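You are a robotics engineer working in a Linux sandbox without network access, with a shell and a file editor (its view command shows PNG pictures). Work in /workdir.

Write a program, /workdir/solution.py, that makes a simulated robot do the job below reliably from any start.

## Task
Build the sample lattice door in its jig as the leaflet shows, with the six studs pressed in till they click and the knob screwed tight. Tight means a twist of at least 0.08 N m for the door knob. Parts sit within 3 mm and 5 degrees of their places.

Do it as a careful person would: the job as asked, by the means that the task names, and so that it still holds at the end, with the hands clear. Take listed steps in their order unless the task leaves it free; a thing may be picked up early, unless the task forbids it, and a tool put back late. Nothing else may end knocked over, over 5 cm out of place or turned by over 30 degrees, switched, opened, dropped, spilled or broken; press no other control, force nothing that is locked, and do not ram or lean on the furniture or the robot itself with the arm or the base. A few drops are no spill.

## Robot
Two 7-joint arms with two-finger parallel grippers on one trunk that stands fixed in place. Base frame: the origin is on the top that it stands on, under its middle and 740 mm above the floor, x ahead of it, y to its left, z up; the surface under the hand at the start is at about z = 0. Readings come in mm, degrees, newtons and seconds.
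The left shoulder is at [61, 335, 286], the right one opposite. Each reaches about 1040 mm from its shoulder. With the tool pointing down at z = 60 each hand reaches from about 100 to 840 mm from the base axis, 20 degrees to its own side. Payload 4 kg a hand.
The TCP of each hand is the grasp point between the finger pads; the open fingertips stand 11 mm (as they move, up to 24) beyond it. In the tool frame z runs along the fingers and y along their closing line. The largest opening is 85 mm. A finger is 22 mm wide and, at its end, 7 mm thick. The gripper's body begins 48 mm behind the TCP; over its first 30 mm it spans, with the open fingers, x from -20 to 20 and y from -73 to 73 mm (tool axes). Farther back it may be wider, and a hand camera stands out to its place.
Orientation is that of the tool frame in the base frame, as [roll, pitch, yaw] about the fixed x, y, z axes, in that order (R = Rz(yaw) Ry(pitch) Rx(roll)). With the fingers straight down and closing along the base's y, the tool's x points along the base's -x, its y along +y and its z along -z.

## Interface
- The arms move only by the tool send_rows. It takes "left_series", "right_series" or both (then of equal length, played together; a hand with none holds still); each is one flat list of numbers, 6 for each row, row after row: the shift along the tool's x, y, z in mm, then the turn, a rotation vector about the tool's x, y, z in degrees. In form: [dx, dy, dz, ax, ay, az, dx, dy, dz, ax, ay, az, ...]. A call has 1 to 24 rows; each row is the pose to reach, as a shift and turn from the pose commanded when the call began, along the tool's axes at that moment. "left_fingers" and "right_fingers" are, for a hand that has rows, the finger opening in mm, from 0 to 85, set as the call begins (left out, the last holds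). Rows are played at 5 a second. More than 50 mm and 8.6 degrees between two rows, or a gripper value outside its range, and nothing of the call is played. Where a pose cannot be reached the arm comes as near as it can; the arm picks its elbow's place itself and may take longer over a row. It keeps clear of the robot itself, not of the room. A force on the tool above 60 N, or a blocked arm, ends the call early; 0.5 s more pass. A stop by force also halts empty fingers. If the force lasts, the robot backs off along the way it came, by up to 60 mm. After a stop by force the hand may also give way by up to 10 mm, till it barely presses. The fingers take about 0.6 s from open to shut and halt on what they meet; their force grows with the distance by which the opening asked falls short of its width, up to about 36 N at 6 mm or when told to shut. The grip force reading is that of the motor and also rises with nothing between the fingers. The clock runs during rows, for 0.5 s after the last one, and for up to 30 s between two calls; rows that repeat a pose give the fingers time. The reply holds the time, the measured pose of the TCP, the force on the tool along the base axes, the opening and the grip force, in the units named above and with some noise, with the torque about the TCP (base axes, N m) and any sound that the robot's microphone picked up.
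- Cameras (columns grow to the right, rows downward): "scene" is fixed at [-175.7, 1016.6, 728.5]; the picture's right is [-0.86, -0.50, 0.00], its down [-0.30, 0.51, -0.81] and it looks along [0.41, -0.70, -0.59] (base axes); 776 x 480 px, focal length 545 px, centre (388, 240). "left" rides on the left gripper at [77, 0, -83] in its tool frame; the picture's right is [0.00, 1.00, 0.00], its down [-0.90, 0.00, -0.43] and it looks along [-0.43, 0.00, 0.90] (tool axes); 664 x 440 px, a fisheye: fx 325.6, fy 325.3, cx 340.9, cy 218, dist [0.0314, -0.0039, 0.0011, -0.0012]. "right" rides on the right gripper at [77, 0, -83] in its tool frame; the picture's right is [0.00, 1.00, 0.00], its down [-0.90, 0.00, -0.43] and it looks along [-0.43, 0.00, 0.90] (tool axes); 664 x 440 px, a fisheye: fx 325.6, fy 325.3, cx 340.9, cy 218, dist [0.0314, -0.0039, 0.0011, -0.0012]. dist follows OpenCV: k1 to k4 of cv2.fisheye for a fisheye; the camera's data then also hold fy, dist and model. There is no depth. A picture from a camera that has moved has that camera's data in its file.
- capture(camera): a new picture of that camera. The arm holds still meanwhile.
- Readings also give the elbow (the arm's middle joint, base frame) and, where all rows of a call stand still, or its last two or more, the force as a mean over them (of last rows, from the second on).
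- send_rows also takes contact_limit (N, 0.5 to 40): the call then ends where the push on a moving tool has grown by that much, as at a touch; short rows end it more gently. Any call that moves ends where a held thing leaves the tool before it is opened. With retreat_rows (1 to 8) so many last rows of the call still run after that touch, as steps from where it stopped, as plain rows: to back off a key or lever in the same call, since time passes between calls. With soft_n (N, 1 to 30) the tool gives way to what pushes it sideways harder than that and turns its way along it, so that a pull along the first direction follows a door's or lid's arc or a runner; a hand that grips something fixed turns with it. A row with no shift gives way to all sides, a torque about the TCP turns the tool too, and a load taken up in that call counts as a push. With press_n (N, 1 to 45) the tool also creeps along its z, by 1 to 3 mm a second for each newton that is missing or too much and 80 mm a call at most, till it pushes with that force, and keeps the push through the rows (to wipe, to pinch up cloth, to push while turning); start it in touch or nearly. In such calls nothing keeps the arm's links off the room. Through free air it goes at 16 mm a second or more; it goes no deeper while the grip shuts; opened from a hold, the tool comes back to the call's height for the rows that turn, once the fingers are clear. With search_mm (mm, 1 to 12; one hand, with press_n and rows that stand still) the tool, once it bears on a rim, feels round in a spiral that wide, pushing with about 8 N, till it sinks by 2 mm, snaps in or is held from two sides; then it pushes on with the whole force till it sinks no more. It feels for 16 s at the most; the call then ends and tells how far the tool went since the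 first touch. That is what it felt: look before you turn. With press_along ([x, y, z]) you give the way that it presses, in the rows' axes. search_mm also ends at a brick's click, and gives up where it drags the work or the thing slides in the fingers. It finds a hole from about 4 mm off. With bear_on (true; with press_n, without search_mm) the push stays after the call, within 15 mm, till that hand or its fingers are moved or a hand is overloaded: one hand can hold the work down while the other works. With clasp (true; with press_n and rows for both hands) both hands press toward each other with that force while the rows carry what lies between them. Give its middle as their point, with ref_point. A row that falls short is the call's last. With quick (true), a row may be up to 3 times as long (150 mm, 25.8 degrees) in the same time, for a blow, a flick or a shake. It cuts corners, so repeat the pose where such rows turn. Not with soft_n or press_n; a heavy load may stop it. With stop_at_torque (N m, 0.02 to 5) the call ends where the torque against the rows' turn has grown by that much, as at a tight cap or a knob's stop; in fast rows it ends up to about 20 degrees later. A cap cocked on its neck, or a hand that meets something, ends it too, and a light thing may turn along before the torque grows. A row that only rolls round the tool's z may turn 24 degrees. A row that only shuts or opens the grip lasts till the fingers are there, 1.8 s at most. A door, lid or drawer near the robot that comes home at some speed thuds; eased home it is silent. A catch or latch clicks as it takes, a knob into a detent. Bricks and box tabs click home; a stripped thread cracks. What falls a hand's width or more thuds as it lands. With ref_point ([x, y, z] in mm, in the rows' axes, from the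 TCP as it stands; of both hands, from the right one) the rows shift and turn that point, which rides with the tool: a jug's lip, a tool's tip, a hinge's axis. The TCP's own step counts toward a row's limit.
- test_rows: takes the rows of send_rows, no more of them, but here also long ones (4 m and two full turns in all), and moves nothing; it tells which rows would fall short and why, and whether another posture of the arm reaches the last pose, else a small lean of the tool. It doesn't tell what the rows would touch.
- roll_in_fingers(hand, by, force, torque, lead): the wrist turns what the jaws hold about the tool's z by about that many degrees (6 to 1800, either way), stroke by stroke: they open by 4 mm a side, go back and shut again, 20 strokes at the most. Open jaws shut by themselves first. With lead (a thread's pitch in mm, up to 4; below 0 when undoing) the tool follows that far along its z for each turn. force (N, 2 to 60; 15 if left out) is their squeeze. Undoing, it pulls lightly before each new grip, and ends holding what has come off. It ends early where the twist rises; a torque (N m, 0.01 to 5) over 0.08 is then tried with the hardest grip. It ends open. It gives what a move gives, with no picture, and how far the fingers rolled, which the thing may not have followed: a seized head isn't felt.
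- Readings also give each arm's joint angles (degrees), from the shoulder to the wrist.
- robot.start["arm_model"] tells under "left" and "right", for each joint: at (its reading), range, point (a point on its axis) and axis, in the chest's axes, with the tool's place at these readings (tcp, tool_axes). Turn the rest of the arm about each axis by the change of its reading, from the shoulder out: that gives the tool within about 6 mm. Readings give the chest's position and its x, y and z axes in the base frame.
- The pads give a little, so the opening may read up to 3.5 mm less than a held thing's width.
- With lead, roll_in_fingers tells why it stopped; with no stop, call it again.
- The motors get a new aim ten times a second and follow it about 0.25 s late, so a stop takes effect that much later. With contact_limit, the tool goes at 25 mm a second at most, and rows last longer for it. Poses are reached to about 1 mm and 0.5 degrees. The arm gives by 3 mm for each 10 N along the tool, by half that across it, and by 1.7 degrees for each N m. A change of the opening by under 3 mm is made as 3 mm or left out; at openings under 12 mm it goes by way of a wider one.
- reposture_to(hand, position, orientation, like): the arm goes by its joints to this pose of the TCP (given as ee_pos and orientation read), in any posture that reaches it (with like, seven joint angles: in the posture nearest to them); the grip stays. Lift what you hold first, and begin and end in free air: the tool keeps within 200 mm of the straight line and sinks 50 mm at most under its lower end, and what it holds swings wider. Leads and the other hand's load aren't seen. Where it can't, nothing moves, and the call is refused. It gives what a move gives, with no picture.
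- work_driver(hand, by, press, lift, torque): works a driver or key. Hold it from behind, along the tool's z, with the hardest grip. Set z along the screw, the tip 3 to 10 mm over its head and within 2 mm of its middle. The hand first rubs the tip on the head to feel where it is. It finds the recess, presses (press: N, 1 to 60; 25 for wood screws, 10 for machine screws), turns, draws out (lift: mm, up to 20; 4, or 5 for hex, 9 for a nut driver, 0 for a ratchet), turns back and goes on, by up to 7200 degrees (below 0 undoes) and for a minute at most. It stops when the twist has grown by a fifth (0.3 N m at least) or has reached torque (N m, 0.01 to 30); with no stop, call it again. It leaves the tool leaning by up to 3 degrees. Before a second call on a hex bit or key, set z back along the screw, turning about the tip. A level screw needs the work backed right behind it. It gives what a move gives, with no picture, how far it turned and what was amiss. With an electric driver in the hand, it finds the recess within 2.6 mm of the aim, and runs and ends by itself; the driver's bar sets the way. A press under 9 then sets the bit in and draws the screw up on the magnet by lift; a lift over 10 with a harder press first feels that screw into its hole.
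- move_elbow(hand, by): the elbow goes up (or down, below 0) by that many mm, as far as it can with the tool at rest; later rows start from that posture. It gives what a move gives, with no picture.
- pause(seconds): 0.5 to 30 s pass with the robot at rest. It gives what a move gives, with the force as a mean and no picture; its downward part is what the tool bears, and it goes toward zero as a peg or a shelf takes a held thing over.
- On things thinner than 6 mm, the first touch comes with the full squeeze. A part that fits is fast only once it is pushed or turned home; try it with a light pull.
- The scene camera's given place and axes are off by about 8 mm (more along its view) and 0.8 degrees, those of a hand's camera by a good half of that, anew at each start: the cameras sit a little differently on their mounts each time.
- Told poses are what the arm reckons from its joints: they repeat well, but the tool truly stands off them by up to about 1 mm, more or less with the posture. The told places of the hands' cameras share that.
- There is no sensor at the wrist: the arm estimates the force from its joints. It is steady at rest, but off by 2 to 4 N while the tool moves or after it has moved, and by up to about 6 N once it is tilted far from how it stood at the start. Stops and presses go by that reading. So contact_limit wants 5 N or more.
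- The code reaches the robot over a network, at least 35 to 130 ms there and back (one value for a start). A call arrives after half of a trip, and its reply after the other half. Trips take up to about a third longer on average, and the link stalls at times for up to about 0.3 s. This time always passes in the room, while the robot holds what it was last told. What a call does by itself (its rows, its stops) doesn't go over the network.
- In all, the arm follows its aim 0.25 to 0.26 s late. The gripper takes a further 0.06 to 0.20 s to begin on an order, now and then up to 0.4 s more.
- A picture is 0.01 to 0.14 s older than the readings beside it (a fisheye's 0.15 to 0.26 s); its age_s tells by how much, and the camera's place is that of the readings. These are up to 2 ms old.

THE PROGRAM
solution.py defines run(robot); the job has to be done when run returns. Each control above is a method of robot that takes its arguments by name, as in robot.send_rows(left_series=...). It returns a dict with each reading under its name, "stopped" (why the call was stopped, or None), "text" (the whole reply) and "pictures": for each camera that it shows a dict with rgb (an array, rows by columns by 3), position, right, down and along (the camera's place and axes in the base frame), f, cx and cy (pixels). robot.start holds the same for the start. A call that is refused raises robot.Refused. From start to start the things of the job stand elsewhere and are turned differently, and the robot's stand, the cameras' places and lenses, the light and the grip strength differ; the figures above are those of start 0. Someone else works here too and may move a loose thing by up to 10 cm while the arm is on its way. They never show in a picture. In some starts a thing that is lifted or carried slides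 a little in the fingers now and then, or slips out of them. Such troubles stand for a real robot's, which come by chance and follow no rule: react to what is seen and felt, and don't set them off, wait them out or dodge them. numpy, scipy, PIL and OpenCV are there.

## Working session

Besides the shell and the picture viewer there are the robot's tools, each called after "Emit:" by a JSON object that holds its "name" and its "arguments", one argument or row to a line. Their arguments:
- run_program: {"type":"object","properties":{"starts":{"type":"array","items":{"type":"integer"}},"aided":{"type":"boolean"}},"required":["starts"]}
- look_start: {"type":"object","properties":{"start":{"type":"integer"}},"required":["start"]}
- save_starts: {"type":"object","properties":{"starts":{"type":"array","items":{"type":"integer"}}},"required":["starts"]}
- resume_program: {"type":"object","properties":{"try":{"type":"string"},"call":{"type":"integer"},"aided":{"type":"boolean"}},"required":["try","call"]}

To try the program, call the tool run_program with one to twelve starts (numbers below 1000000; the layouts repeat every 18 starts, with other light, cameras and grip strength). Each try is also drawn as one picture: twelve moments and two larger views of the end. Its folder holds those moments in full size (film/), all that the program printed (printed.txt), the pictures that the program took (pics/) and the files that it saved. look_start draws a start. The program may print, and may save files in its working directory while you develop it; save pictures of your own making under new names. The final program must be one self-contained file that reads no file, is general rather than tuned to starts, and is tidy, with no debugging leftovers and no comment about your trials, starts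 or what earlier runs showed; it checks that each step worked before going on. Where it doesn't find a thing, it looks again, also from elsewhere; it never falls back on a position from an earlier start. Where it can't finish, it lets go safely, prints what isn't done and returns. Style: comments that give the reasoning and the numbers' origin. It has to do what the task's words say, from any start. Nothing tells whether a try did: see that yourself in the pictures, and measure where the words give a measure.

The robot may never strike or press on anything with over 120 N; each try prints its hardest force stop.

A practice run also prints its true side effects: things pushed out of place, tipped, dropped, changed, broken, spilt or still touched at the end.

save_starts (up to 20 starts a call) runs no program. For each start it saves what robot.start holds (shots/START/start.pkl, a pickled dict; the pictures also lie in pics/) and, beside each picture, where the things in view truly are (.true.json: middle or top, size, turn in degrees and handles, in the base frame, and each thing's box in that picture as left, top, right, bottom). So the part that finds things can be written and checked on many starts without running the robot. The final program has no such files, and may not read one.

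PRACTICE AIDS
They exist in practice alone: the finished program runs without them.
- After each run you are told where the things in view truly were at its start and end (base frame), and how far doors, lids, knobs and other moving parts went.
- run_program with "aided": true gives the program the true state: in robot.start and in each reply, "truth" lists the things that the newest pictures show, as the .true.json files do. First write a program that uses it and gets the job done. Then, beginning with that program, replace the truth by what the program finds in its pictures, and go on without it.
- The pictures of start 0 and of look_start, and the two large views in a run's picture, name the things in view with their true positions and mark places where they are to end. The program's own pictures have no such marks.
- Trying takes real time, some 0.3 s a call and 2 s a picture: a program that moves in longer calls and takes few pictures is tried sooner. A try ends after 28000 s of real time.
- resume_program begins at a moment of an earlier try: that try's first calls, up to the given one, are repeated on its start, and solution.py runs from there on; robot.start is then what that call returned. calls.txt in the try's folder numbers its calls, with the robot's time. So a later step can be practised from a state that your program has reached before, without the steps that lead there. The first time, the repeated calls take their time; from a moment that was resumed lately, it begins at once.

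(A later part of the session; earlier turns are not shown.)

```bash
cd /workdir && cat src/i_job.py
```

```text
# ---------------------------------------------------------------------------
# Handling the parts
# ---------------------------------------------------------------------------

class Seat:
    """A part's place in the door's frame.  depth: how far it sinks between other things on its way there."""

    def __init__(self, kind, pose, depth, turns=(0,)):
        self.kind, self.pose, self.depth, self.turns = kind, pose, depth, turns
        self.thing, self.fast, self.failures = None, kind not in ("stud", "knob"), 0


def leaflet_steps():
    """The seats, step by step as the leaflet numbers them (its step 1 is the jig itself)."""
    either, any_way = (0, 180), range(0, 360, 15)
    return [
        [Seat("hinge stile", at(y=STILE_Y), 4), Seat("lock stile", at(y=-STILE_Y), 4)],
        [Seat(kind, flat(x, 0, 90), 10) for kind, x in zip(("kick rail", "lock rail", "head rail"), RAIL_X)],
        [Seat("stud", at(x, y, FRAME_TOP), STUD_SHANK, any_way) for y in (STILE_Y, -STILE_Y) for x in RAIL_X],
        [Seat("muntin", at(PANEL_X, 0, LAP_FLOOR), 10, either)],
        [Seat("panel", at(PANEL_X, y, LAP_FLOOR), 12, either) for y in (32.5, -32.5)],
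        [Seat("long bar", at(LATTICE_X, y, LAP_FLOOR), 10, either) for y in BAR_Y],
        [Seat("short bar", flat(x, 0, 90, LAP_FLOOR), 12, either) for x in BAR_X],
        [Seat("knob", at(PIN_X, PIN_Y - STILE_Y, FRAME_TOP), PIN_TOP - FRAME_TOP, range(0, 360, 30))],
    ]


STUD_HANGS = 9.5  # a stud is let go that far over its seat, with the pads' lowest corner 2 mm over the rail
THREAD = 5.5  # the knob's thread meets the pin's that far over the stile; its pitch is 1 mm
STROKE = 120  # degrees that the wrist turns the knob in one go
TWIST = 0.2  # N m: the task asks for 0.08, and the arm reads a twist only to about 0.1


class Handler(Planner):
    # --- Looking closely

    def inspect(self, thing, picture, kinds):
        """Measure a loose thing and its neighbours anew, for someone may have moved them.  False if it is gone."""
        self.take_stock([picture])
        if thing not in self.loose:
            return False
        for other in self.loose:
            if other is not thing and solids_of([other]).gap(solids_of([thing]), 40) < 40:
                seen, quality, _ = self.refit(other, [picture], [other.kind], [other.roll])
                if quality > SURE and seen.pose[:3, 0] @ other.pose[:3, 0] > 0:
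                    other.expect(seen.pose, seen.spread)
        # Rails and stiles differ by a few pockets, each worth about 4 in evidence.  In doubt, look from more sides.
        pictures = [picture]
        for twists in ((45, 90, 0), (-90, -135, 180), (135, -45), None):
            seen, quality, lead = self.refit(thing, pictures, [thing.kind] if thing.handled else kinds, thing.rolls)
            trace("inspected", seen.kind, seen.roll, step_between(thing.pose, seen.pose), quality, lead)  # DBG
            if not twists or (quality > SURE and (lead > 6 or len(FAMILY_OF[thing.kind].kinds) * len(thing.rolls) == 1)):
                break
            pictures += filter(None, [self.look(thing.place, 190, twists=twists)])
        if quality <= SURE:
            self.loose.remove(thing)
            self.lost = thing
            self.find_lost()
            return False
        thing.kind, thing.roll = seen.kind, seen.roll
        thing.expect(seen.pose, seen.spread)
        return True

    def refit(self, thing, pictures, kinds, rolls):
        rest = [other for other in self.things if other is not thing]
        return identify(pictures, FAMILY_OF[thing.kind], thing.pose, rest, kinds, rolls)

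    def measure_held(self, plan):
        """The held thing's pose against the door, from one picture that shows them both."""
        arm, thing = plan.arm, plan.thing
        picture = arm.picture()
        thing.pose = arm.pose @ plan.in_hand
        self.align(picture, thing)
        tool = picture.told @ picture.slack.pose @ inverse(arm.camera)

        def fit(pose, leeway, spread, afresh=True):
            seen = Thing(thing.kind, pose, spread, thing.roll)
            search([picture], seen, self.fitted, leeway)
            if afresh:
                seen.expect(seen.pose, spread)
            refine([picture], [seen], [seen], self.fitted, (3, 2, 2))
            return seen.pose, *agreement([picture], seen, self.fitted)

        # The pads fix the thing across them; along them it may have slid and tipped.  One picture tells little of a
        # shift along the line of sight, so the thing is taken to sit as before unless it clearly doesn't.
        picked = tool @ plan.as_picked
        if isinstance(thing.shape, Turned):
            across = np.abs(plan.as_picked[1, :3]) > 0.9
            spread = np.r_[np.where(np.abs(plan.goal[2, :3]) > 0.9, 1.2, 0.5), np.where(across, 1, 0.5)]
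            pivot = at(*apply(plan.grasp.pose, (0, 0, fingertip(plan.grasp.width) - 6)))
            tips = [pivot @ stepped(at(), np.r_[0, 0, 0, angle * across]) @ inverse(pivot) for angle in (45, 65, 85, -70, -90)]
            steady, *others = [fit(picked, np.r_[leeway * ~across, 0, 0, 0], spread, False) for leeway in (3, 7)]
            others += [fit(picked @ tip, np.r_[7 * ~across, 9 * across], spread) for tip in tips]
            margin = 5
        else:
            steady = max((fit(pose, (1, 0.7, 0, 0, 0, 0.5), (1, 0.5, 0.7, 0.5, 0.7, 0.5)) for pose in (tool @ plan.in_hand, picked)),
                         key=lambda entry: entry[2])
            leeways = [(7, 0, 7, 0, 6, 0)] + [(20, 0, 20, 0, 17, 0)] * int(steady[1] < SURE + 0.1)
            others, margin = [fit(steady[0], leeway, (3, 0.5, 3, 0.5, 3, 0.5)) for leeway in leeways], 3.5
        best = max(others, key=lambda entry: entry[2])
        pose, quality, _ = best if best[2] > steady[2] + margin else steady
        thing.pose = pose if quality > 0.3 else picked
        plan.in_hand = inverse(tool) @ thing.pose
        trace("in hand", step_between(plan.as_picked, plan.in_hand).round(2).tolist(), quality, best[2] - steady[2])  # DBG
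        return thing.pose

    def misfit(self, thing, pictures):
        """How far the worst corner of a thing lies from where it belongs; infinite if it isn't seen near there."""
        others = [other for other in self.things if other is not thing]
        seen = Thing(thing.kind, thing.pose, (1.5, 1.5, 3, 1, 2, 1) if isinstance(thing.shape, Blocks) else (2,) * 6)
        search(pictures, seen, others, (2, 2, 4, 0, 3, 0))
        refine(pictures, [seen], [seen], others, (3, 2, 2))
        quality, error = agreement(pictures, seen, others)[0], length(seen.corners - thing.corners).max()
        trace("misfit", thing.kind, step_between(thing.pose, seen.pose).round(2).tolist(), error, quality)  # DBG
        return error if quality > SURE else math.inf

    # --- Taking and carrying

    def pick(self, plan):
        arm, thing = plan.arm, plan.thing
        arm.arrive(plan.near_pick, 20, opening=plan.opening)
        arm.move(plan.pick, 5, contact_limit=7)
        if arm.pose[2, 3] > plan.pick[2, 3] + 2:
            raise Mishap(f"the fingers met something on their way down to the {thing.kind}")
        arm.set_fingers(0)
        gripped = abs(arm.width - plan.grasp.width) < 3.5
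        # A long part that someone has pushed along its length feels the same, so it takes a look to tell.
        if gripped and isinstance(thing.shape, Blocks):
            picture = arm.picture()
            seen = Thing(thing.kind, arm.pose @ plan.in_hand, (3, 1.5, 0.7, 0.7, 0.5, 1), thing.roll)
            search([picture], seen, (), (6, 1.5, 0, 0, 0, 1))
            refine([picture], [seen], [seen], (), (3, 2, 2))
            if agreement([picture], seen, ())[0] > 0.36:
                plan.as_picked = plan.in_hand = inverse(arm.pose) @ seen.pose
            else:
                gripped = self.setbacks[arm, plan.grasp] > 1
            trace("gripped", agreement([picture], seen, ())[0], step_between(inverse(plan.grasp.pose), plan.in_hand))  # DBG
        if not gripped:
            arm.set_fingers(max(plan.opening, arm.width + 4))
            raise Mishap(f"the fingers did not close on the {thing.kind} as they should")
        self.loose.remove(thing)
        self.held, thing.handled = plan, True
        self.carry(rows_between(arm.aim, plan.over_pick, 15))

    def holding(self):
        arm = self.held.arm
        return abs(arm.width - self.held.grasp.width) < 4.5 and "left the tool" not in arm.text

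    def carry(self, rows):
        self.held.arm.glide(rows)
        self.check_hold()

    def check_hold(self):
        if not self.holding():
            raise Mishap(f"the {self.held.thing.kind} is no longer held")

    def carry_over(self, plan):
        arm = plan.arm
        # Gently, so that a part that slips out of the fingers does not tumble far.
        route = arm.way_to(plan.over_place, plan.carried, self.obstacles(arm), 28)
        if not route:
            raise Mishap(f"there is no way for the {plan.thing.kind}")
        maybe_drop(self, plan, route[0])  # DBG
        self.carry(route[0])

    def let_go(self, plan, spare):
        """Open by no more than the neighbours allow, and back away upward."""
        arm = plan.arm
        plan.thing.pose = arm.pose @ plan.in_hand
        arm.set_fingers(plan.grasp.width + spare)
        self.held, self.lost = None, plan.thing
        arm.lift(16, 6)
        arm.lift(max(5, plan.over_place[2, 3] - arm.aim[2, 3]), 25, opening=plan.wide)

    def lay_down(self, plan):
        arm = plan.arm
        self.carry_over(plan)
        arm.move(raised(plan.place, 16), 20)
        self.check_hold()
        arm.move(raised(plan.place, -2), 3, contact_limit=5)
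        self.check_hold()
        self.let_go(plan, 8)
        plan.thing.expect(plan.goal, ON_BENCH)
        self.loose.append(plan.thing)
        self.lost = None

    def put_aside(self, plan):
        aside = self.plan_to_lay_down(plan)
        if aside:
            return self.lay_down(aside)
        # With no way to a free spot, it is set down on whatever is below.
        plan.arm.move(raised(plan.arm.aim, -200), 4, contact_limit=5)
        self.let_go(plan, 8)
        self.find_lost()

    def hand_over(self, holding, taking):
        giver, taker, thing = holding.arm, taking.arm, taking.thing
        self.carry_over(holding)
        thing.pose, thing.handled = giver.pose @ self.held.in_hand @ holding.thing.shape.axis, True
        grip = thing.pose @ taking.grasp.pose
        if not self.travel(taker, grip @ at(z=-STAND_OFF), taking.opening):
            raise Mishap(f"the other hand finds no way to the {thing.kind}")
        try:
            self.carry([giver.aim])
            taker.arrive(grip @ at(z=-25), 15, 1.2)
            taker.move(grip, 5, contact_limit=8)
            if length((taker.pose - grip)[:3, 3]) < 4:
                taker.set_fingers(0)
            if abs(taker.width - taking.grasp.width) > 3.5:
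                raise Mishap(f"the other hand does not get hold of the {thing.kind}")
            self.held = taking
        finally:
            free = holding if self.held is taking else taking
            free.arm.set_fingers(free.grasp.width + SPARE)
            free.arm.move(free.arm.aim @ at(z=-STAND_OFF), 10)
            self.park(free.arm)
        self.carry([taker.aim])

    def set_upright(self, goals):
        """One hand can't turn a part about its length on the bench, so the other one takes it from it and lays it down.

        If that hand reaches no spot from which the part can go on, it gives it back.
        """
        for _ in range(2):
            plans = self.plan_to_hand_over(self.held)
            if not plans:
                break
            trace("HAND-OVER", plans[1].pick[:3, 3], plans[1].grasp.pose[:3, 3])  # DBG
            self.hand_over(*plans)
            aside = self.plan_to_lay_down(self.held, goals)
            if aside:
                return self.lay_down(aside)
        raise Mishap(f"there is no way to lay the {self.held.thing.kind} down upright")

    # --- Fitting

    def line_up(self, plan, clear):
        """Bring the held thing that far over its goal, by sight.  Gives the tool's pose with the thing at its goal."""
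        arm = plan.arm
        for _ in range(3):
            seen = self.measure_held(plan)
            if length(step_between(plan.as_picked, plan.in_hand)[3:]) > 20:
                raise Mishap(f"the {plan.thing.kind} has tipped in the fingers")
            change, there = step_between(seen, raised(plan.goal, clear)), plan.goal @ inverse(seen) @ arm.pose
            # What the arm is off its aim partly stays with it and partly changes with each move.
            aim = there @ stepped(at(), step_between(arm.pose, arm.aim) / 2)
            self.carry(rows_between(arm.aim, raised(aim, clear), 12))
            if length(change[:3]) < 1.5 and length(change[3:]) < 1:
                break
        return aim, there[2, 3]

    def lower(self, plan, aim, level):
        """Go down till something is felt.  Gives the height that is left."""
        plan.arm.move(aim, 2.5, contact_limit=6)
        self.check_hold()
        trace("lowered", plan.arm.pose[2, 3] - level)  # DBG
        return plan.arm.pose[2, 3] - level

    def insert(self, plan):
        """Lower a wooden part into its laps or pockets, which leave it about 0.4 mm all round, or the knob on its pin."""
        arm, seat = plan.arm, plan.seat
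        rests = THREAD + 1 if seat.kind == "knob" else 0
        for attempt in range(4):
            aim, level = self.line_up(plan, seat.depth + 5)
            if self.lower(plan, raised(aim, -2), level) > rests + 1:
                arm.rub(6, plan.goal[:3, 3], 1.5 + attempt / 2)
                self.check_hold()
                trace("rubbed", arm.pose[2, 3] - level)  # DBG
            if arm.pose[2, 3] < level + rests + 1.5:
                return self.let_go(plan, 10 if rests else 4.5)
            self.carry(rows_between(arm.aim, raised(arm.aim, seat.depth + 6), 6))
        raise Mishap(f"the {seat.kind} does not go into its place")

    def insert_stud(self, plan):
        """The stud's point leads it in from 1 mm off; failing that, try round about."""
        arm = plan.arm
        # Toward and away from the camera first, for that way its place is least sure.
        for shift in ((0, 0), (0, -1), (0, 1), (1, 0), (-1, 0), (0, -2.2), (0, 2.2), (0, 0)):
            aim, level = self.line_up(plan, 12)
            # However the stud sits between them, the fingers go down to the same height.
            slid = step_between(plan.as_picked, plan.in_hand)[0]
            aim = raised(at(*plan.goal[:3, 1:3] @ shift) @ aim, slid)
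            if self.lower(plan, aim, level + slid) < 2:
                # A stud that has missed may also tip over in the fingers without being felt.
                point = apply(inverse(plan.goal) @ self.measure_held(plan), (-STUD_SHANK, 0, 7))
                if math.hypot(point[1], point[2] - 7) < 5:
                    return self.let_go(plan, 10)
            self.carry(rows_between(arm.aim, raised(aim, 12), 5))
        raise Mishap("the stud does not find its hole")

    # --- Work with the shut fingertips

    def touch(self, point, over=14):
        """Bring the shut fingertips of some hand down on this point.  Gives the arm, and its pose if they were on it."""
        options, things = [], solids_of(self.things)
        for arm, tilt, turn in itertools.product(self.arms, (0, 6, -6, 12, -12, 20, -20), range(0, 360, 30)):
            pose = at(*point) @ Grasp(0, 0, turn=turn, pitch=tilt).pose
            strain = self.strain(arm, raised(pose, 4), 0, arm.fixtures + arm.column + things, 1)
            if strain is not None:
                way = step_between(arm.pose, pose)
                options.append((strain + 1.5 * abs(tilt) + length(way[3:]) / 20 + 12 * (not self.other(arm).parked), arm, pose))
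        for _, arm, pose in sorted(options, key=lambda option: option[0])[:20]:
            if self.travel(arm, raised(pose, over + 16), 0):
                arm.arrive(raised(pose, over), 20, 1.2)
                arm.move(raised(pose, -7), 3, contact_limit=5)
                trace("touched", arm.pose[2, 3] - pose[2, 3], round(math.degrees(math.acos(min(1, -pose[2, 2])))))  # DBG
                return arm, pose
        raise Mishap("no arm gets over the spot")

    def top_of(self, thing, x):
        point = apply(thing.pose, (x, 0, 0))
        return np.r_[point[:2], solids_of([thing]).tops(point[None])]

    def press_home(self, thing):
        """Feel toward both ends whether a wooden part lies as low as it should, and rub it in where it doesn't."""
        reach, sound = 0.55 * bounds(thing.shape)[1][0], 0
        for x in (reach, -reach) * 2:
            arm, pose = self.touch(self.top_of(thing, x), 28)
            # A touch reads about 1 mm low, give or take 1.5; the shallowest seats, the stiles', are 3 mm deep.
            height = arm.pose[2, 3] - pose[2, 3]
            if 1.2 < height < 11:
                arm.rub(8, thing.place, 2)
                sound, height = 0, arm.pose[2, 3] - pose[2, 3]
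                trace("rubbed", height)  # DBG
            arm.lift(30)
            sound = sound + 1 if -3.5 < height < 1.5 else 0
            if sound == 2 or not -5 < height < 11:
                break
        return sound == 2

    def drag(self, thing, shift):
        """The fingertips grip wood better than the bench does."""
        arm, _ = self.touch(self.top_of(thing, 25 * ("stile" in thing.kind)))
        arm.press(7, [arm.aim] * 3)
        arm.press(7, rows_between(arm.aim, shift @ arm.aim, 4))
        arm.lift(40, 8)
        thing.expect(shift @ thing.pose, ON_BENCH)

    def press_stud(self, seat):
        """Push the head down till it clicks; push fits take 5 to 45 N."""
        clicks = sum(arm.clicks for arm in self.arms)
        arm, _ = self.touch(apply(self.door @ seat.pose, (0, 0, STUD_HEAD)))
        for force in (20, 32, 45, 45):
            arm.press(force, [arm.aim] * 7)
            seat.fast = sum(arm.clicks for arm in self.arms) > clicks
            if seat.fast:
                break
        trace("stud pressed", force, seat.fast, arm.pose[2, 3])  # DBG
        arm.lift(35)
        if not seat.fast:
            raise Mishap("a stud does not click")

    # --- The knob

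    def reach_round(self, head):
        """Bring an open hand down round the knob's head, as nearly along the pin as an arm can be there.

        Gives the arm, its pose, and whether the hand stands upright with room to turn all the way round.
        """
        options = []
        for arm, lean, side in itertools.product(self.arms, range(8), range(0, 360, 30)):
            # The pads bear on the head 4.5 mm from their tips.
            poses = [at(*head) @ rz(side) @ ry(lean) @ rz(-turn) @ DOWN @ at(z=4.5 - fingertip(24)) for turn in range(0, 360, 15)]
            ease = min(arm.ease(poses[0]), arm.ease(raised(poses[0], -THREAD)), arm.ease(raised(poses[0], 35)))
            if ease > 1.8 and (lean or not side):
                clear = np.array([hand_solids(38).along(pose).gap(arm.fixtures + arm.column) > 0 for pose in poses])
                free = clear.all() and not lean
                for i, pose in enumerate(poses):
                    # A stroke goes on from the pose in which the hand stands.
                    if np.roll(clear, 2 - i)[:STROKE // 15 + 5].all():
                        cost = 10 * lean + 15 * (not free) + max(0, 20 - ease) + length(step_between(arm.pose, pose)[3:]) / 60
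                        options.append((cost, arm, pose, free))
        for _, arm, pose, free in sorted(options, key=lambda option: option[0])[:60]:
            for approach in self.approaches(arm, raised(pose, 35), 36):
                if -130 < approach[2][6] < (120 if free else 140 - STROKE):
                    self.go(arm, approach, 36)
                    arm.arrive(raised(pose, 20), 20)
                    arm.move(pose, 5, contact_limit=7)
                    if arm.pose[2, 3] > pose[2, 3] + 2:
                        raise Mishap("the fingers met something on their way down to the knob")
                    return arm, pose, free
        raise Mishap("no arm gets round the knob")

    def tighten(self, seat):
        """Roll the knob in the fingers till the twist rises, then feel that it has come down on the stile."""
        arm, pose, free = self.reach_round(apply(self.door @ seat.pose, (0, 0, 19.5 + 4)))
        # A cramped or leaning hand makes single strokes, and is set back on the knob after each.
        angle = 720 if free else STROKE
        for turned in range(angle, 10 * 360, angle):
            arm.read(self.robot.roll_in_fingers(hand=arm.name, by=float(angle), force=15.0, torque=TWIST, lead=1.0))
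            arm.aim, arm.opening, reason = arm.pose, arm.width, arm.text.partition("stopped:")[2]
            trace_move(arm, pose, {})  # DBG
            if reason:
                break
            if not free:
                arm.move(raised(pose, -min(4, turned / 360)))
        arm.set_fingers(36)
        arm.lift(35, 8)
        if "rose to the torque" not in reason:
            raise Mishap("the knob does not get tight")
        seat.thing.pose = self.door @ seat.pose
        arm, pose = self.touch(apply(self.door @ seat.pose, (0, 0, bounds(SHAPES["knob"])[1][2])))
        # The flat of leaning fingertips meets the dome after their corner has passed it.
        seat.fast = arm.pose[2, 3] < pose[2, 3] + 1.5 - 9 * length(pose[:2, 2])
        arm.lift(30)
        if not seat.fast:
            raise Mishap("the knob is not yet down on the stile")
```

```bash
cd /workdir && cat src/j_job.py && cat src/g_bench.py
```

```text
# ---------------------------------------------------------------------------
# The job
# ---------------------------------------------------------------------------

class Job(Handler):
    def __init__(self, robot):
        super().__init__(robot)
        self.steps = leaflet_steps()
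        self.due = []  # the seats of the step under way
        self.plan = None  # the plan under way
        self.mishap = None  # what went wrong last, till the hands have recovered from it
        self.doubt = False  # whether a mishap may have put a fitted part out of its seat
        self.built = False

    def goals_for(self, seat, thing):
        """The poses in which the fingers may let go of the thing."""
        hanging = at(z=STUD_HANGS * (seat.kind == "stud")) @ inverse(thing.shape.axis) if isinstance(thing.shape, Turned) else at()
        return [self.door @ seat.pose @ rz(turn) @ hanging for turn in seat.turns]

    def direct_options(self, seat, thing):
        return self.options(thing, self.goals_for(seat, thing), grasps_for(thing.kind, thing.roll, True))

    def choose(self, seats, things):
        """The easiest plan that brings one of the things to one of the seats, or else nearer to that; or None."""
        self.ways, choices = {}, []
        for thing in things:
            # The seat of its own kind, or else of a kind that it may turn out to be on a closer look.
            seat = min(seats, key=lambda seat: seat.kind != thing.kind)
            thing.kind = seat.kind
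            if thing.overturned:
                plan = self.first_passable(self.options(thing, [thing.pose], grasps_for(thing.kind, thing.roll, False)))
                if plan:
                    return plan
            else:
                choices.append((self.direct_options(seat, thing) if seat in self.due else [], thing, seat))
        # A thing that lies on top of others goes first, for it may be in the way.
        for group in ([choice for choice in choices if (choice[1].place[2] < 3) == low] for low in (False, True)):
            for options, _, seat in sorted(group, key=lambda choice: choice[0][0][0] if choice[0] else math.inf):
                plan = self.first_passable(options)
                if plan:
                    plan.seat = seat
                    return plan
            for _, thing, seat in group:
                plan = self.plan_by_way_of_bench(thing, self.goals_for(seat, thing))
                if plan:
                    return plan
        return None

    def make_room(self, things):
        """No arm can take any of these: make sure that this is so by a fresh look, and drag one out."""
        thing = things[0]
        self.loose.remove(thing)
        self.loose.append(thing)
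        picture = self.look(thing.place, 190)
        if picture and not self.inspect(thing, picture, [thing.kind]):
            return
        shift = isinstance(thing.shape, Blocks) and not self.takers(thing) and self.way_out(thing)
        if shift is None or shift is False:
            raise Mishap(f"no arm can take a {thing.kind} to its place")
        self.drag(thing, shift)

    def parts_for(self, seats):
        family = FAMILY_OF[seats[0].kind]
        if not any(thing.kind in family.kinds for thing in self.loose):
            self.find_lost() if self.lost else self.seek([family], self.plan.pick[:3, 3] if self.plan else self.jig.place)
        things = [thing for thing in self.loose if thing.kind in family.kinds]
        if not things:
            raise Mishap(f"no {seats[0].kind} is to be seen")
        return things

    def fit_next(self, seats, things):
        """Take one of the things to one of the seats, or to a spot on the bench from which that can be done."""
        plan = self.choose(seats, things)
        if plan:
            self.plan, things = plan, [plan.thing]
            trace("PLAN", plan.thing.kind, plan.arm.name, "seat" if plan.seat else "ROLLED" if plan.thing.overturned else "detour", plan.thing.place, plan.grasp.pose[:3, 3], plan.grasp.cost)  # DBG
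            self.go(plan.arm, plan.approach, plan.wide)
            if not self.inspect(plan.thing, plan.arm.picture(), sorted({seat.kind for seat in seats})):
                return
            plan = self.choose(seats, things)
        if not plan:
            return self.make_room(things)
        self.plan = plan
        self.go(plan.arm, plan.approach, plan.wide)
        self.pick(plan)
        if plan.thing.overturned:
            seat = next(seat for seat in seats if seat.kind == plan.thing.kind)
            return self.set_upright(self.goals_for(seat, plan.thing))
        if not plan.seat:
            return self.lay_down(plan)
        self.carry_over(plan)
        self.insert_stud(plan) if plan.seat.kind == "stud" else self.insert(plan)
        if not self.confirm(plan):
            self.find_lost()
            raise Mishap(f"the {plan.seat.kind} does not sit in its place")

    def confirm(self, plan):
        """Enter the plan's thing as fitted if it is felt or seen in its seat."""
        seat = plan.seat
        pose = {"stud": raised(plan.goal, -STUD_HANGS), "knob": raised(self.door @ seat.pose, THREAD)}.get(seat.kind, plan.goal)
        thing = Thing(seat.kind, pose)
        thing.handled = True
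        if isinstance(thing.shape, Blocks):
            sits = self.press_home(thing)
        else:
            # A stud or knob that stands there at all is in its hole or on its pin.
            picture = plan.arm.picture()
            self.align(picture, thing)
            sits = self.misfit(thing, [picture]) < 6
        if sits:
            seat.thing, self.lost = thing, None
            self.fitted.append(thing)
        return sits

    def unseat(self, seat):
        self.fitted.remove(seat.thing)
        self.lost, seat.thing = seat.thing, None

    def recover(self):
        """After a mishap: raise the hands clear, find what has fallen, and lay down what is still held."""
        plan, fallen = self.held, self.held and not self.holding()
        if fallen:
            plan.thing.pose = plan.arm.lately @ plan.in_hand
            self.held, self.lost = None, plan.thing
            trace("DROPPED", plan.thing.kind, plan.thing.place)  # DBG
            plan.arm.set_fingers(plan.opening)
        self.doubt |= bool(plan) and solids_of([plan.thing.moved(plan.arm.pose @ plan.in_hand)]).gap(solids_of(self.fitted), 60) < 60
        for arm in self.arms:
            lowest = hand_solids(arm.opening).along(arm.pose)
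            lowest = (lowest.poses[:, 2, 3] - lowest.extents[:, 2]).min()
            if lowest < CARRY + 20:
                arm.move(raised(arm.aim, CARRY + 22 - lowest), 10)
        if fallen:
            over_seat = plan.seat and length(plan.thing.place[:2] - plan.goal[:2, 3]) < 8
            if over_seat:
                plan.arm.set_fingers(plan.wide)
            if not (over_seat and self.confirm(plan)):
                self.find_lost()
        elif plan:
            self.put_aside(plan)

    def persist(self, done, action, tries):
        """Go on with the action till the step is done, and recover from whatever goes wrong on the way."""
        for _ in range(tries):
            try:
                if self.mishap:
                    self.recover()
                self.mishap = None
                if not done():
                    action()
                if done():
                    return
            except Exception as error:  # a refused call or a failed fit is no more a reason to give up than a slip
                print("Trying again:", error)
                trace("MISHAP", error if isinstance(error, Mishap) else traceback.format_exc())  # DBG
                self.mishap = error
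                if self.plan and "left the tool" not in str(error):
                    self.setbacks[self.plan.arm, self.plan.grasp] += 1
        raise Mishap(self.mishap or "no headway is made")

    def fasten(self, seat):
        """Press a stud in or screw the knob on.  If that fails, see whether it is still there."""
        try:
            self.press_stud(seat) if seat.kind == "stud" else self.tighten(seat)
        except Mishap:
            self.recover()
            thing, seat.failures = seat.thing, seat.failures + 1
            pictures = self.two_looks(thing.place, 190)
            # The head of a toppled stud may lie just where it should stand, so the two have to be weighed.
            fallen, quality = self.fallen_fit(pictures, thing, 25)
            standing = self.misfit(thing, pictures) < 9
            evidence = [agreement(pictures, pose, self.things[:1])[1] for pose in (thing, fallen)]
            trace("standing", standing, evidence, quality, fallen.place)  # DBG
            if pictures and (not standing or seat.kind == "stud" and evidence[1] > evidence[0] + 10):
                self.unseat(seat)
            elif seat.failures == 3:
                print(f"In doubt: a {seat.kind} stands in its place, but gave no sign of being fast")
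                seat.fast = True
            raise

    def headway(self):
        return self.built + sum(1 + seat.fast for seat in itertools.chain(*self.steps) if seat.thing)

    def advance(self):
        """Go on with the leaflet's first step that is not complete."""
        self.due = next((seats for seats in self.steps if not all(seat.thing and seat.fast for seat in seats)), [])
        empty = [seat for seat in self.due if not seat.thing]
        if (self.doubt and not self.lost) or not self.due:
            self.doubt = False
            self.built = self.check_door() and not self.due
        elif empty:
            self.fit_next(empty, self.parts_for(empty))
        else:
            self.fasten(next(seat for seat in self.due if not seat.fast))

    def clear_jig(self):
        """Studs that lie awkwardly beside the jig are moved first, while the frame is not yet in the hand's way."""
        seats = [seat for seat in itertools.chain(*self.steps) if seat.kind == "stud"]

        def awkward():
            return [thing for thing in self.loose if thing.kind == "stud"
                    and solids_of([thing]).gap(solids_of([self.jig]), 20) < 20 and not self.direct_options(seats[0], thing)]

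        with contextlib.suppress(Mishap):
            self.persist(lambda: not awkward(), lambda: self.fit_next(seats, awkward()), len(awkward()) + 2)

    def check_door(self):
        """Look at the wooden parts from two sides, feel each that leaves a doubt, and give up one that is out of its seat."""
        pictures = self.two_looks(self.door[:3, 3], 260)
        for picture in pictures:
            self.align(picture)
        # A stile under a rail, or a rail with a stud through it, can't have moved.
        held_down = sum(any(seat.thing for seat in seats) for seats in self.steps[1:3])
        for seat in reversed(list(itertools.chain(*self.steps[held_down:]))):
            thing = seat.thing
            if thing and isinstance(thing.shape, Blocks) and self.misfit(thing, pictures) > 3.5 and not self.press_home(thing):
                self.unseat(seat)
                self.find_lost()
                return False
        return True

    def build(self):
        self.persist(lambda: self.surveyed, self.first_survey, 3)
        dump(self)  # DBG
        self.clear_jig()
        while not self.built:
            # A part that falls and rolls over takes five tries to get in, and that may happen twice.
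            so_far = self.headway()
            self.persist(lambda: self.headway() > so_far, self.advance, 15)

    def stand_down(self):
        """Leave nothing in the fingers, and the hands clear of the bench."""
        def park():
            for arm in self.arms * bool(self.jig):
                self.park(arm)

        self.recover()
        self.persist(lambda: not self.jig or all(arm.parked for arm in self.arms), park, 3)


def run(robot):
    job = Job(robot)
    for part in (job.build, job.stand_down):
        try:
            part()
        except (Mishap, robot.Refused) as mishap:
            print("Stopped:", mishap)
    undone = [seat.kind + (" (not fast)" if seat.thing else "")
              for seat in itertools.chain(*job.steps) if not (seat.thing and seat.fast)]
    print("Not done: " + ", ".join(undone) if undone else "The door is built.")


# ---------------------------------------------------------------------------
# What is known of the bench, and getting about on it
# ---------------------------------------------------------------------------

STOCK = {"hinge stile": 1, "lock stile": 1, "kick rail": 1, "lock rail": 1, "head rail": 1, "stud": 6, "muntin": 1,
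         "panel": 2, "long bar": 2, "short bar": 3, "knob": 1, "rack": 1}
SIGHT = at(77, 0, -83) @ ry(-13)  # the line of sight midway between the picture's top and the fingers
SURE = 0.42  # agreement with the pictures: a thing that is there has 0.5 to 0.8, a wrong pose about 0.25


def jig_as_seen(picture, near):
    """Where the jig seems to be to a camera whose own place is still off, most of all along its view."""
    fits = []
    for nearer in (0, 8, -8, 16, -16, 24, -24):
        seen = Thing("jig", at(*picture.pose[:3, 2] * -nearer) @ near, (10, 10, 10, 1, 1, 2))
        search([picture], seen, (), (18, 18, 3, 0, 0, 3))
        refine([picture], [seen], [seen], (), (6, 4, 3, 2, 2))
        fits.append((agreement([picture], seen, ())[0], seen))
        if fits[-1][0] > 0.68:
            break
    return max(fits, key=lambda fit: fit[0])[1]


class Bench:
    def __init__(self, robot):
        self.robot = robot
        self.arms = [Arm(robot, name) for name in HANDS]
        self.jig, self.room, self.surveyed = None, Solids(), False
        self.loose, self.fitted = [], []
        self.held = None  # the plan whose thing is in the fingers
        self.lost = None  # a thing that has fallen and is not found yet, at the pose where it was last held

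    @property
    def things(self):
        return [self.jig] + self.fitted + self.loose if self.jig else []

    @property
    def door(self):
        return raised(self.jig.pose, BOARD_TOP)

    def other(self, arm):
        return self.arms[arm is self.arms[0]]

    # --- Getting about

    def furnish(self, leaflet):
        """Note what stands round the jig, and give each arm a rest out to its own side, with the elbow up."""
        self.room = fixtures(self.jig.pose, leaflet)
        for arm in self.arms:
            postures = [np.array([-bearing, 18, 0, 97, 0, 65, 0], float) for bearing in (70, 45, 20, 0, -20)]
            arm.rest = max(postures, key=lambda joints: arm.body(joints).gap(self.room, 15))
        for arm in self.arms:
            # But for a hand-over only one arm is away from its rest, so the other one is a fixture like any.
            arm.fixtures = MAST + self.room + self.other(arm).column + self.other(arm).body(self.other(arm).rest)

    def holder(self):
        return self.held and self.held.arm

    def obstacles(self, arm, without=None):
        """All that the arm keeps clear of in transit, but for its own column."""
        obstacles = BENCH + arm.fixtures + solids_of([thing for thing in self.things if thing is not without], 7)
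        other = self.other(arm)
        return obstacles + other.present() + self.held.carried.along(other.pose) if other is self.holder() else obstacles

    def park(self, arm):
        if not arm.parked and arm is not self.holder():
            rest = np.r_[arm.rest[:6], np.clip(arm.joints[6], -110, 110)]
            for attempt in range(3):
                route = arm.way_to(arm.chain(rest)[0], hand_solids(arm.opening), self.obstacles(arm) + self.other(arm).present())
                if route:
                    arm.glide(route[0])
                    arm.take_posture(rest)
                    arm.parked = True
                    return
                self.unwind(arm)
            raise Mishap(f"the {arm.name} arm finds no way to its rest")

    def unwind(self, arm):
        """Get out of a posture that has joints at their ends: straight up, then by the joints to a plain one."""
        arm.move(raised(arm.aim, max(20, 190 - arm.pose[2, 3])), 20)
        postures = [np.r_[first, arm.rest[1:6], np.clip(arm.joints[6], -110, 110)] for first in range(-120, 121, 15)]
        for joints in sorted(postures, key=lambda joints: length(arm.chain(joints)[0][:3, 3] - arm.pose[:3, 3])):
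            way = hand_solids(85).along(rows_between(arm.pose, arm.chain(joints)[0]))
            if (way + arm.body(joints)).gap(self.obstacles(arm)) > 0:
                return arm.take_posture(joints)

    def approaches(self, arm, goal, opening, from_here=True, more=Solids()):
        """Clear ways for the empty hand: from where it is, then anew from rest.  Each is (rest, rows, last posture)."""
        hand, obstacles = hand_solids(max(arm.opening, opening)), self.obstacles(arm) + more
        route = from_here and arm.route(arm.joints, arm.aim, goal, hand, obstacles)
        if route:
            yield None, *route
        # The twist at the outset decides how much of the turning the elbow takes off the last joint.
        rests = [np.r_[arm.rest[:6], last] for last in (-130, -65, 0, 65, 130)]
        rests.sort(key=lambda joints: -math.cos(math.radians(arm.polar(goal)[5] - arm.polar(arm.chain(joints)[0])[5])))
        for rest in rests[:1] + [rest for rest in rests[1:] if rest[6] % 130 == 0]:
            route = arm.route(rest, arm.chain(rest)[0], goal, hand, obstacles)
            if route:
                yield rest, *route
                return

    def go(self, arm, approach, opening):
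        rest, rows, _ = approach
        self.park(self.other(arm))
        if rest is not None:
            self.park(arm)
            arm.take_posture(rest)
        arm.parked = False
        arm.glide(rows, opening=opening)

    def travel(self, arm, goal, opening):
        """Take the empty hand to this pose by a way that is clear; False if there is none."""
        approach = next(self.approaches(arm, goal, opening), None)
        if approach:
            self.go(arm, approach, opening)
        return bool(approach)

    def look(self, target, distance, arms=None, twists=range(-135, 136, 45), slants=(0, 22, 42)):
        """A picture of the target from about that far, as steeply as an arm can take it; None if none can."""
        options = []
        for arm, slant, twist in itertools.product(arms or self.arms, slants, twists):
            heading = math.degrees(math.atan2(*(target - arm.shoulder)[1::-1])) + twist
            for side in range(0, 360, 45) if slant else (0,):
                sight = at(*target) @ rz(side) @ ry(slant) @ rz(heading - side) @ DOWN @ at(z=-distance)
                pose = sight @ inverse(SIGHT)
                if arm.ease(pose) > 8:
                    way = step_between(arm.pose, pose)
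                    cost = 2 * slant + length(way[:3]) / 20 + length(way[3:]) / 6 + 30 * (not self.other(arm).parked)
                    options.append((cost, arm, pose, rod(sight[:3, 3], target + unit(sight[:3, 3] - target) * 40, 5)))
        tries = 0
        for _, arm, pose, line in sorted(options, key=lambda option: option[0]):
            fixed = BENCH + arm.fixtures + arm.column
            if tries < 6 and line.gap(fixed) > 0 and hand_solids(85).along(pose).gap(fixed + solids_of(self.things, 8)) > 0:
                tries += 1
                if self.travel(arm, pose, 85):
                    return arm.picture()
        return None

    # --- The first look round

    def find_jig(self):
        """Each arm looks down on the bench before its own shoulder, then to either side of that."""
        pictures = []
        for bearing in (0, 40, -30):
            waiting = self.arms * 2  # one hand may have to make way for the other first
            while waiting:
                arm = waiting.pop(0)
                route = arm.route(arm.joints, arm.aim, arm.from_polar((bearing, 340, 290, 0, 0, 0)),
                                  hand_solids(85), MAST + self.other(arm).body(self.other(arm).joints))
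                if route:
                    waiting = [entry for entry in waiting if entry is not arm]
                    arm.glide(route[0])
                    pictures.append(arm.picture())
            view = TopView(pictures, at(300), 1000, 5)
            for _, pose in view.proposals(JIG_FAMILY, 3, lambda pose: True):
                picture = best_pictures(pictures, Thing("jig", pose), 1)[0]
                seen = max((jig_as_seen(picture, pose @ rz(turn)) for turn in (0, 180)),
                           key=lambda seen: agreement([picture], seen, ())[0])
                if agreement([picture], seen, ())[0] > SURE:
                    self.jig = Thing("jig", flat(*seen.place[:2], yaw_of(seen.pose)), ON_BENCH)
                    # Till it has been seen, the leaflet is taken to stand as near as it ever could.
                    self.furnish(self.jig.pose @ at(y=170) @ LEAFLET_ON_STAND)
                    return
        raise Mishap("the jig is not to be seen")

    def calibrate(self, arm, pictures):
        """Seen with the hand turned three ways, the jig tells how the camera truly sits on the hand."""
        for twist, along in ((-100, -70), (0, 0), (100, 70)):
            target = apply(self.door, (along * arm.outward, 0, 0))
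            picture = self.look(target, 220, [arm], (twist,)) or self.look(target, 320, [arm], (twist,))
            if picture:
                seen = jig_as_seen(picture, self.jig.pose)
                picture.slack.pose = (inverse(picture.told) @ self.jig.pose @ inverse(seen.pose) @ picture.pose
                                      @ inverse(arm.mount.pose))
                pictures.append(picture)
                trace("calibration view", agreement([picture], self.jig, ())[0])  # DBG
        self.adjust(pictures, [self.jig])

    def adjust(self, pictures, things):
        """Fit things, cameras and the arms' slack to all these pictures at once."""
        free = things + [arm.mount for arm in self.arms] + [picture.slack for picture in pictures]
        refine(pictures, things, free, self.things)
        self.jig.pose = flat(*self.jig.place[:2], yaw_of(self.jig.pose), self.jig.place[2])
        trace("mounts", *(step_between(at(), arm.mount.pose) for arm in self.arms), self.jig.place)  # DBG

    def survey_spots(self):
        """Spots whose pictures overlap and cover the bench between the two neighbouring kits."""
        return [apply(self.jig.pose, (x, y, 0)) for i, x in enumerate((-440, -150, 150, 440))
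                for y in (-170, 130)[::1 if i % 2 else -1]]

    def first_survey(self):
        if not self.jig:
            self.find_jig()
        close, wide = [], []
        for arm in self.arms:
            self.calibrate(arm, close)
            spots = [spot for spot in self.survey_spots() if arm.outward * spot[1] > 0]
            wide += [self.look(spot, 310, [arm]) or self.look(spot, 310) for spot in spots[::-arm.outward]]
        pictures = close + [picture for picture in wide if picture]
        leaflet = fit_leaflet(pictures, self.take_stock(pictures).leaflet_foot())
        self.furnish(leaflet)
        self.leaflet = leaflet  # DBG
        self.adjust(pictures, [self.jig] + [thing for thing in self.loose if isinstance(thing.shape, Blocks)])
        self.seek(FAMILIES, self.jig.place, pictures)
        self.surveyed = True

    # --- Keeping track of the loose things

    def missing(self, family):
        known = sum(thing.kind in family.kinds for thing in self.loose + self.fitted)
        return sum(STOCK[kind] for kind in family.kinds) - known

    def within_job(self, pose):
        x, y, _ = apply(inverse(self.jig.pose), pose[:3, 3])
        return -550 < x < 640 and -420 < y < 400

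    def adopt(self, thing, quality):
        """Enter a thing among the loose ones, if it is clearly seen and its place is not taken."""
        if quality <= SURE or solids_of([thing], -3).gap(solids_of(self.loose + self.fitted)) <= 0:
            return False
        trace("found", thing.kind, thing.place, round(yaw_of(thing.pose), 1), round(quality, 2), thing.roll)  # DBG
        self.loose.append(thing)
        if self.lost and self.lost.kind == thing.kind:
            thing.handled = self.lost.handled
        if self.lost and self.missing(FAMILY_OF[self.lost.kind]) <= 0:
            self.lost = None
        return True

    def take_stock(self, pictures):
        """Forget the things at whose places these pictures show bare bench, and look for those that are missing."""
        view = TopView(pictures, self.jig.pose, 720, 2)
        for thing in list(self.loose):
            inside = view.under(thing.pose, np.subtract(FAMILY_OF[thing.kind].outline, 3))
            if thing.place[2] < 3 and (view.covered[inside] < 0.3).mean() > 0.4:
                trace("gone", thing.kind, thing.place)  # DBG
                self.loose.remove(thing)
        for thing in self.things:
            view.erase(thing)
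        for family in FAMILIES:
            if self.missing(family) > 0:
                fallen = self.lost and self.lost.handled and self.lost.kind in family.kinds
                kinds, rolls = ([self.lost.kind], self.lost.rolls) if fallen else (family.kinds, (0,))
                fits = [(score, *identify(pictures, family, pose, self.things, kinds, rolls)[:2])
                        for score, pose in view.proposals(family, self.missing(family) + 2, self.within_job)]
                for _, thing, quality in sorted(fits, key=lambda fit: -fit[0] / 2 - fit[2]):
                    if self.missing(family) > 0 and self.adopt(thing, quality):
                        view.erase(thing)
        return view

    def seek(self, families, near, pictures=()):
        """Look at each stretch of bench that these pictures show badly, nearest first, till nothing is missing."""
        spots = apply(self.jig.pose, grid_of(np.arange(-500, 600, 60), np.arange(-350, 380, 60), (6,)))
        hidden = self.room + MAST + solids_of([self.jig]) + self.arms[0].column + self.arms[1].column
        spots = [spot for spot in spots if solids([(-1, 1) * 3], at(*spot)).gap(hidden, 1) > 0]
        spots, pictures, counted = np.array(sorted(spots, key=lambda spot: length(spot - near))), list(pictures), 0
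        while any(self.missing(family) > 0 for family in families):
            for picture in pictures[counted:]:
                spots = spots[picture.shows(picture.project(spots)) * sharpness(picture, spots) < 0.65]
            if not len(spots):
                break
            picture, spots, counted = self.look(spots[0], 290), spots[1:], len(pictures)
            if picture:
                pictures.append(picture)
                self.take_stock(pictures)

    def align(self, picture, *hiding):
        """Correct the camera's place by the jig and the door, so that things are measured against the door."""
        picture.slack.expect(at(), (1.5, 1.5, 1.5, 0.3, 0.3, 0.3))
        door = [self.jig] + [thing for thing in self.fitted if isinstance(thing.shape, Blocks)]
        refine([picture], door, [picture.slack], self.things + list(hiding), (6, 4, 3, 2, 2))
        trace("aligned", step_between(at(), picture.slack.pose).round(2).tolist())  # DBG

    def two_looks(self, target, distance):
        """Pictures from straight above and from the side, which together also tell heights."""
        pictures = [self.look(target, distance), self.look(target, distance, slants=(30, 42))]
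        return [picture for picture in pictures if picture]

    def fallen_fit(self, pictures, lost, radius):
        """The pose within the radius, lying on any face, in which the lost thing agrees best with the pictures."""
        family, others = FAMILY_OF[lost.kind], [thing for thing in self.things if thing is not lost]
        best = lost, 0.0
        for roll in lost.rolls:
            fits = [identify(pictures, family, pose, others, [lost.kind], [roll])[0] for picture in pictures
                    for pose in likely_places(picture, Thing(lost.kind, lost.pose, roll=roll), others, radius, 4)]
            # Twice round, for the fit in another roll may end at the limit of its leeway.
            for count in (3, 1):
                fits = sorted(fits, key=lambda fit: -agreement(pictures, fit, others)[1])[:count]
                fits = [identify(pictures, family, fit.pose, others, [lost.kind], lost.rolls)[0] for fit in fits]
            best = max([best] + [(fit, agreement(pictures, fit, others)[0]) for fit in fits], key=lambda entry: entry[1])
            if best[1] > SURE + 0.15:
                break
        return best

    def find_lost(self):
        """A fallen thing may lie on the bench, the jig, the door or other parts."""
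        lost = self.lost
        # The arm goes on for up to 60 mm before it stops, and round things roll on.
        for radius in (80, 200):
            pictures = self.two_looks(lost.place * (1, 1, 0), 140 + radius)
            thing, quality = self.fallen_fit(pictures, lost, radius)
            # So many poses were tried that a wrong one may well agree a little.
            if self.adopt(thing, quality - 0.08):
                self.lost = None
                return
        self.seek([FAMILY_OF[lost.kind]], lost.place, pictures)
```

```bash
cd /workdir && cat dev/t11.py dev/dry.sh dev/fake.py dev/dbg.py dev/build.py
```

```text
# dry run of the planner on surveyed layouts
from fake import *
L=[]
sol.trace=lambda *a:L.append(' '.join(str(x) for x in a)); sol.trace_move=sol.dump=lambda *a:None
def go(S):
    st=pickle.load(open(f'../states/{S}.pk','rb')); r=Fake(S); j=Job(r); t=time.time(); out=[]
    j.jig=Thing('jig',st['jig']); j.furnish(st['leaflet']); j.loose=[Thing(k,T,ON_BENCH) for k,T in st['loose']]
    for a in j.arms: r.reposture_to(a.name,0,0,a.rest); a.read(r.now); a.aim=a.pose; a.parked=True
    Arm.picture=lambda s:None; j.surveyed=True; j.inspect=lambda *a:True; j.misfit=lambda *a:0; j.seek=j.align=j.check_door=lambda *a:None
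    j.measure_held=lambda p:p.arm.pose@p.in_hand; j.lower=lambda p,aim,l:(p.arm.move(aim),0)[1]; sol.agreement=lambda *a:(1,1); sol.search=sol.refine=lambda *a:None
    sf=Arm.set_fingers
    def pick(p,old=j.pick):
        v=p.grasp.pose; out.append('%s%s:%s%d/%d'%(p.thing.kind[:2],'*' if p.goal[2,3]<5 else '',p.arm.name[0],v[0,3]+v[0,2]*24,round(math.degrees(math.acos(-v[2,2])))))
        r.next=p.grasp.width; old(p)
    def send(old=r.send_rows,**k):
        for h in HANDS:
            if k.get(h+'_fingers')==0: k[h+'_fingers']=getattr(r,'next',0)
        o=old(**k); o['text']='heard: snap'; return o
    r.send_rows=send; j.pick=pick
    def up(*a,old=j.touch):
        arm,T=old(*a); out.append('P%s%d'%(arm.name[0],round(math.degrees(math.acos(min(1,-T[2,2])))))); return arm,T
    def rr(*a,old=j.reach_round):
        arm,T,f=old(*a); out.append('K%s%d%s'%(arm.name[0],round(math.degrees(math.acos(min(1,-T[2,2])))),'' if f else 'c')); return arm,T,f
    j.touch=up; j.reach_round=rr; r.roll_in_fingers=lambda **k:dict(r.now,text='stopped: rose to the torque')
    def persist(done,action,n):
        for i in range(n):
            if done(): return
            action()
    j.persist=persist
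    def rec():
        raise Mishap(L[-1])
    j.recover=rec
    try: j.build()
    except Mishap as e:
        out.append('FAIL '+str(e)); pickle.dump({'loose':[(t.kind,t.pose) for t in j.loose],'fitted':[(t.kind,t.pose) for t in j.fitted],'now':r.now,'open':[[x.thing is None for x in st_] for st_ in j.steps],'parked':[a.parked for a in j.arms]},open(f'/tmp/fail{S}.pk','wb'))
    print(S,round(r.now['clock']),'s',round(time.time()-t),'cpu',getattr(r,'reps',0),'rep',' '.join(out),flush=True)
for S in map(int,sys.argv[1:]): go(S)
#!/bin/bash
# dry.sh starts... : two at a time, 150 s each at most
cd /workdir/dev; python3 -c "import lib"; printf '%s\n' "$@" | xargs -P2 -I{} sh -c 'timeout 280 python3 t11.py {} 2>&1 | tail -1 | grep . || echo {} TIMEOUT'
# kinematic stand-in for the robot (no pictures, no contacts)
from lib import *
class Fake:
    def __init__(s,start):
        s.start=pickle.load(open(f'/workdir/shots/{start}/start.pkl','rb')); s.now=dict(s.start); s.arms={h:Arm(s,h) for h in HANDS}; s.rows=0; s.calls=0; s.worst=99
    def put(s,h,T,q):
        s.now[h+'_ee_pos']=list(T[:3,3]); s.now[h+'_orientation']=list(Rotation.from_matrix(T[:3,:3]).as_euler('xyz',degrees=True)); s.now[h+'_joint angles']=list(q); s.arms[h].read(s.now)
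    def send_rows(s,**k):
        h='left' if 'left_series' in k else 'right'; a=s.arms[h]; V=np.reshape(k[h+'_series'],(-1,6)); P=[stepped(a.pose,v) for v in V]
        for x,y in zip([a.pose]+P,P):
            d=step_between(x,y); assert length(d[:3])<50 and (length(d[3:])<8.6 or length(d[3:5])<.1),d
        lim=a.limits; a.limits=lim*0+(-999,999); Q=a.follow(a.joints,P); a.limits=lim; assert Q,'lost'
        s.worst=min(s.worst,min(np.minimum(q-lim[:,0],lim[:,1]-q).min() for q in Q))
        if h+'_fingers' in k: s.now[h+'_grip_width']=k[h+'_fingers']
        s.put(h,P[-1],Q[-1]); s.rows+=len(P); s.calls+=1; s.now['clock']+=len(P)*.2+.6; return dict(s.now)
    def reposture_to(s,hand,position,orientation,like):
        s.put(hand,s.arms[hand].chain(np.array(like))[0],np.array(like,float)); s.now['clock']+=3; s.calls+=1; s.reps=getattr(s,'reps',0)+1; return dict(s.now)


# ---- development only ----
import pickle, time, traceback
np.set_printoptions(precision=1, suppress=True, linewidth=220)
_LOG = []
_ST = {"clock": 0.0, "n": 0}
def trace(*a):
    if not _LOG: _LOG.append(open("log.txt", "w"))
    print("%6.1f" % _ST["clock"], *[round(float(x), 2) if isinstance(x, (float, np.floating)) else x for x in a], file=_LOG[0], flush=True)
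def _extra(text):
    return [l[:300] for l in text.split("\n") if l.strip() and not l.startswith(("clock", "left_", "right_", "chest", "left joints", "right joints", "stops so far"))]
def trace_move(arm, aim, options):
    r = arm.reply; _ST["clock"] = r["clock"]; d = arm.pose[:3, 3] - aim[:3, 3]
    if r["clock"] > _ST.get("cap", 2500): raise _Cap()
    o = {k[:7]: v for k, v in options.items() if k not in ("press_along", "ref_point")}
    trace("  .", arm.name[0], arm.pose[:3, 3], "d", d, round(length(step_between(aim, arm.pose)[3:]), 1), "F", np.array(r[arm.name + "_force"]), "w", arm.width, *(["M", str(r[arm.name + "_moment"]), "g", r[arm.name + "_grasp_force"]] if _ST.get("M") else []), o or "", np.round(arm.joints).astype(int), _extra(arm.text) or "")
_PICS = []
def trace_picture(arm, picture):
    _ST["n"] += 1; picture.number = _ST["n"]; _PICS.append((arm.name, arm.width, arm.pose, arm.mount.pose)); trace("  picture", _ST["n"], arm.name)
    pickle.dump(_PICS, open("pics.pk", "wb"))
def dump(bench, name="state.pk"):
    pickle.dump({"jig": bench.jig.pose, "leaflet": bench.leaflet, "loose": [(t.kind, t.pose) for t in bench.loose], "fitted": [(t.kind, t.pose) for t in bench.fitted], "mounts": [a.mount.pose for a in bench.arms]}, open(name, "wb"))
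def maybe_drop(job, plan, rows): pass
class _Cap(BaseException): pass
_run = run
def run(robot):
    try: _run(robot)
    except _Cap: print("CAP")
import glob,sys,re
src=''.join(open(f).read() for f in sorted(glob.glob('/workdir/src/[a-z]_*.py')))
if sys.argv[1:]==['final']: src=''.join(l for l in src.splitlines(True) if '# DBG' not in l)
else: src+=open('/workdir/dev/dbg.py').read()+''.join(open('/workdir/dev/'+f).read() for f in sys.argv[1:])
open('/workdir/solution.py','w').write(src); compile(src,'solution.py','exec'); print(len(src.splitlines()),'lines')
```

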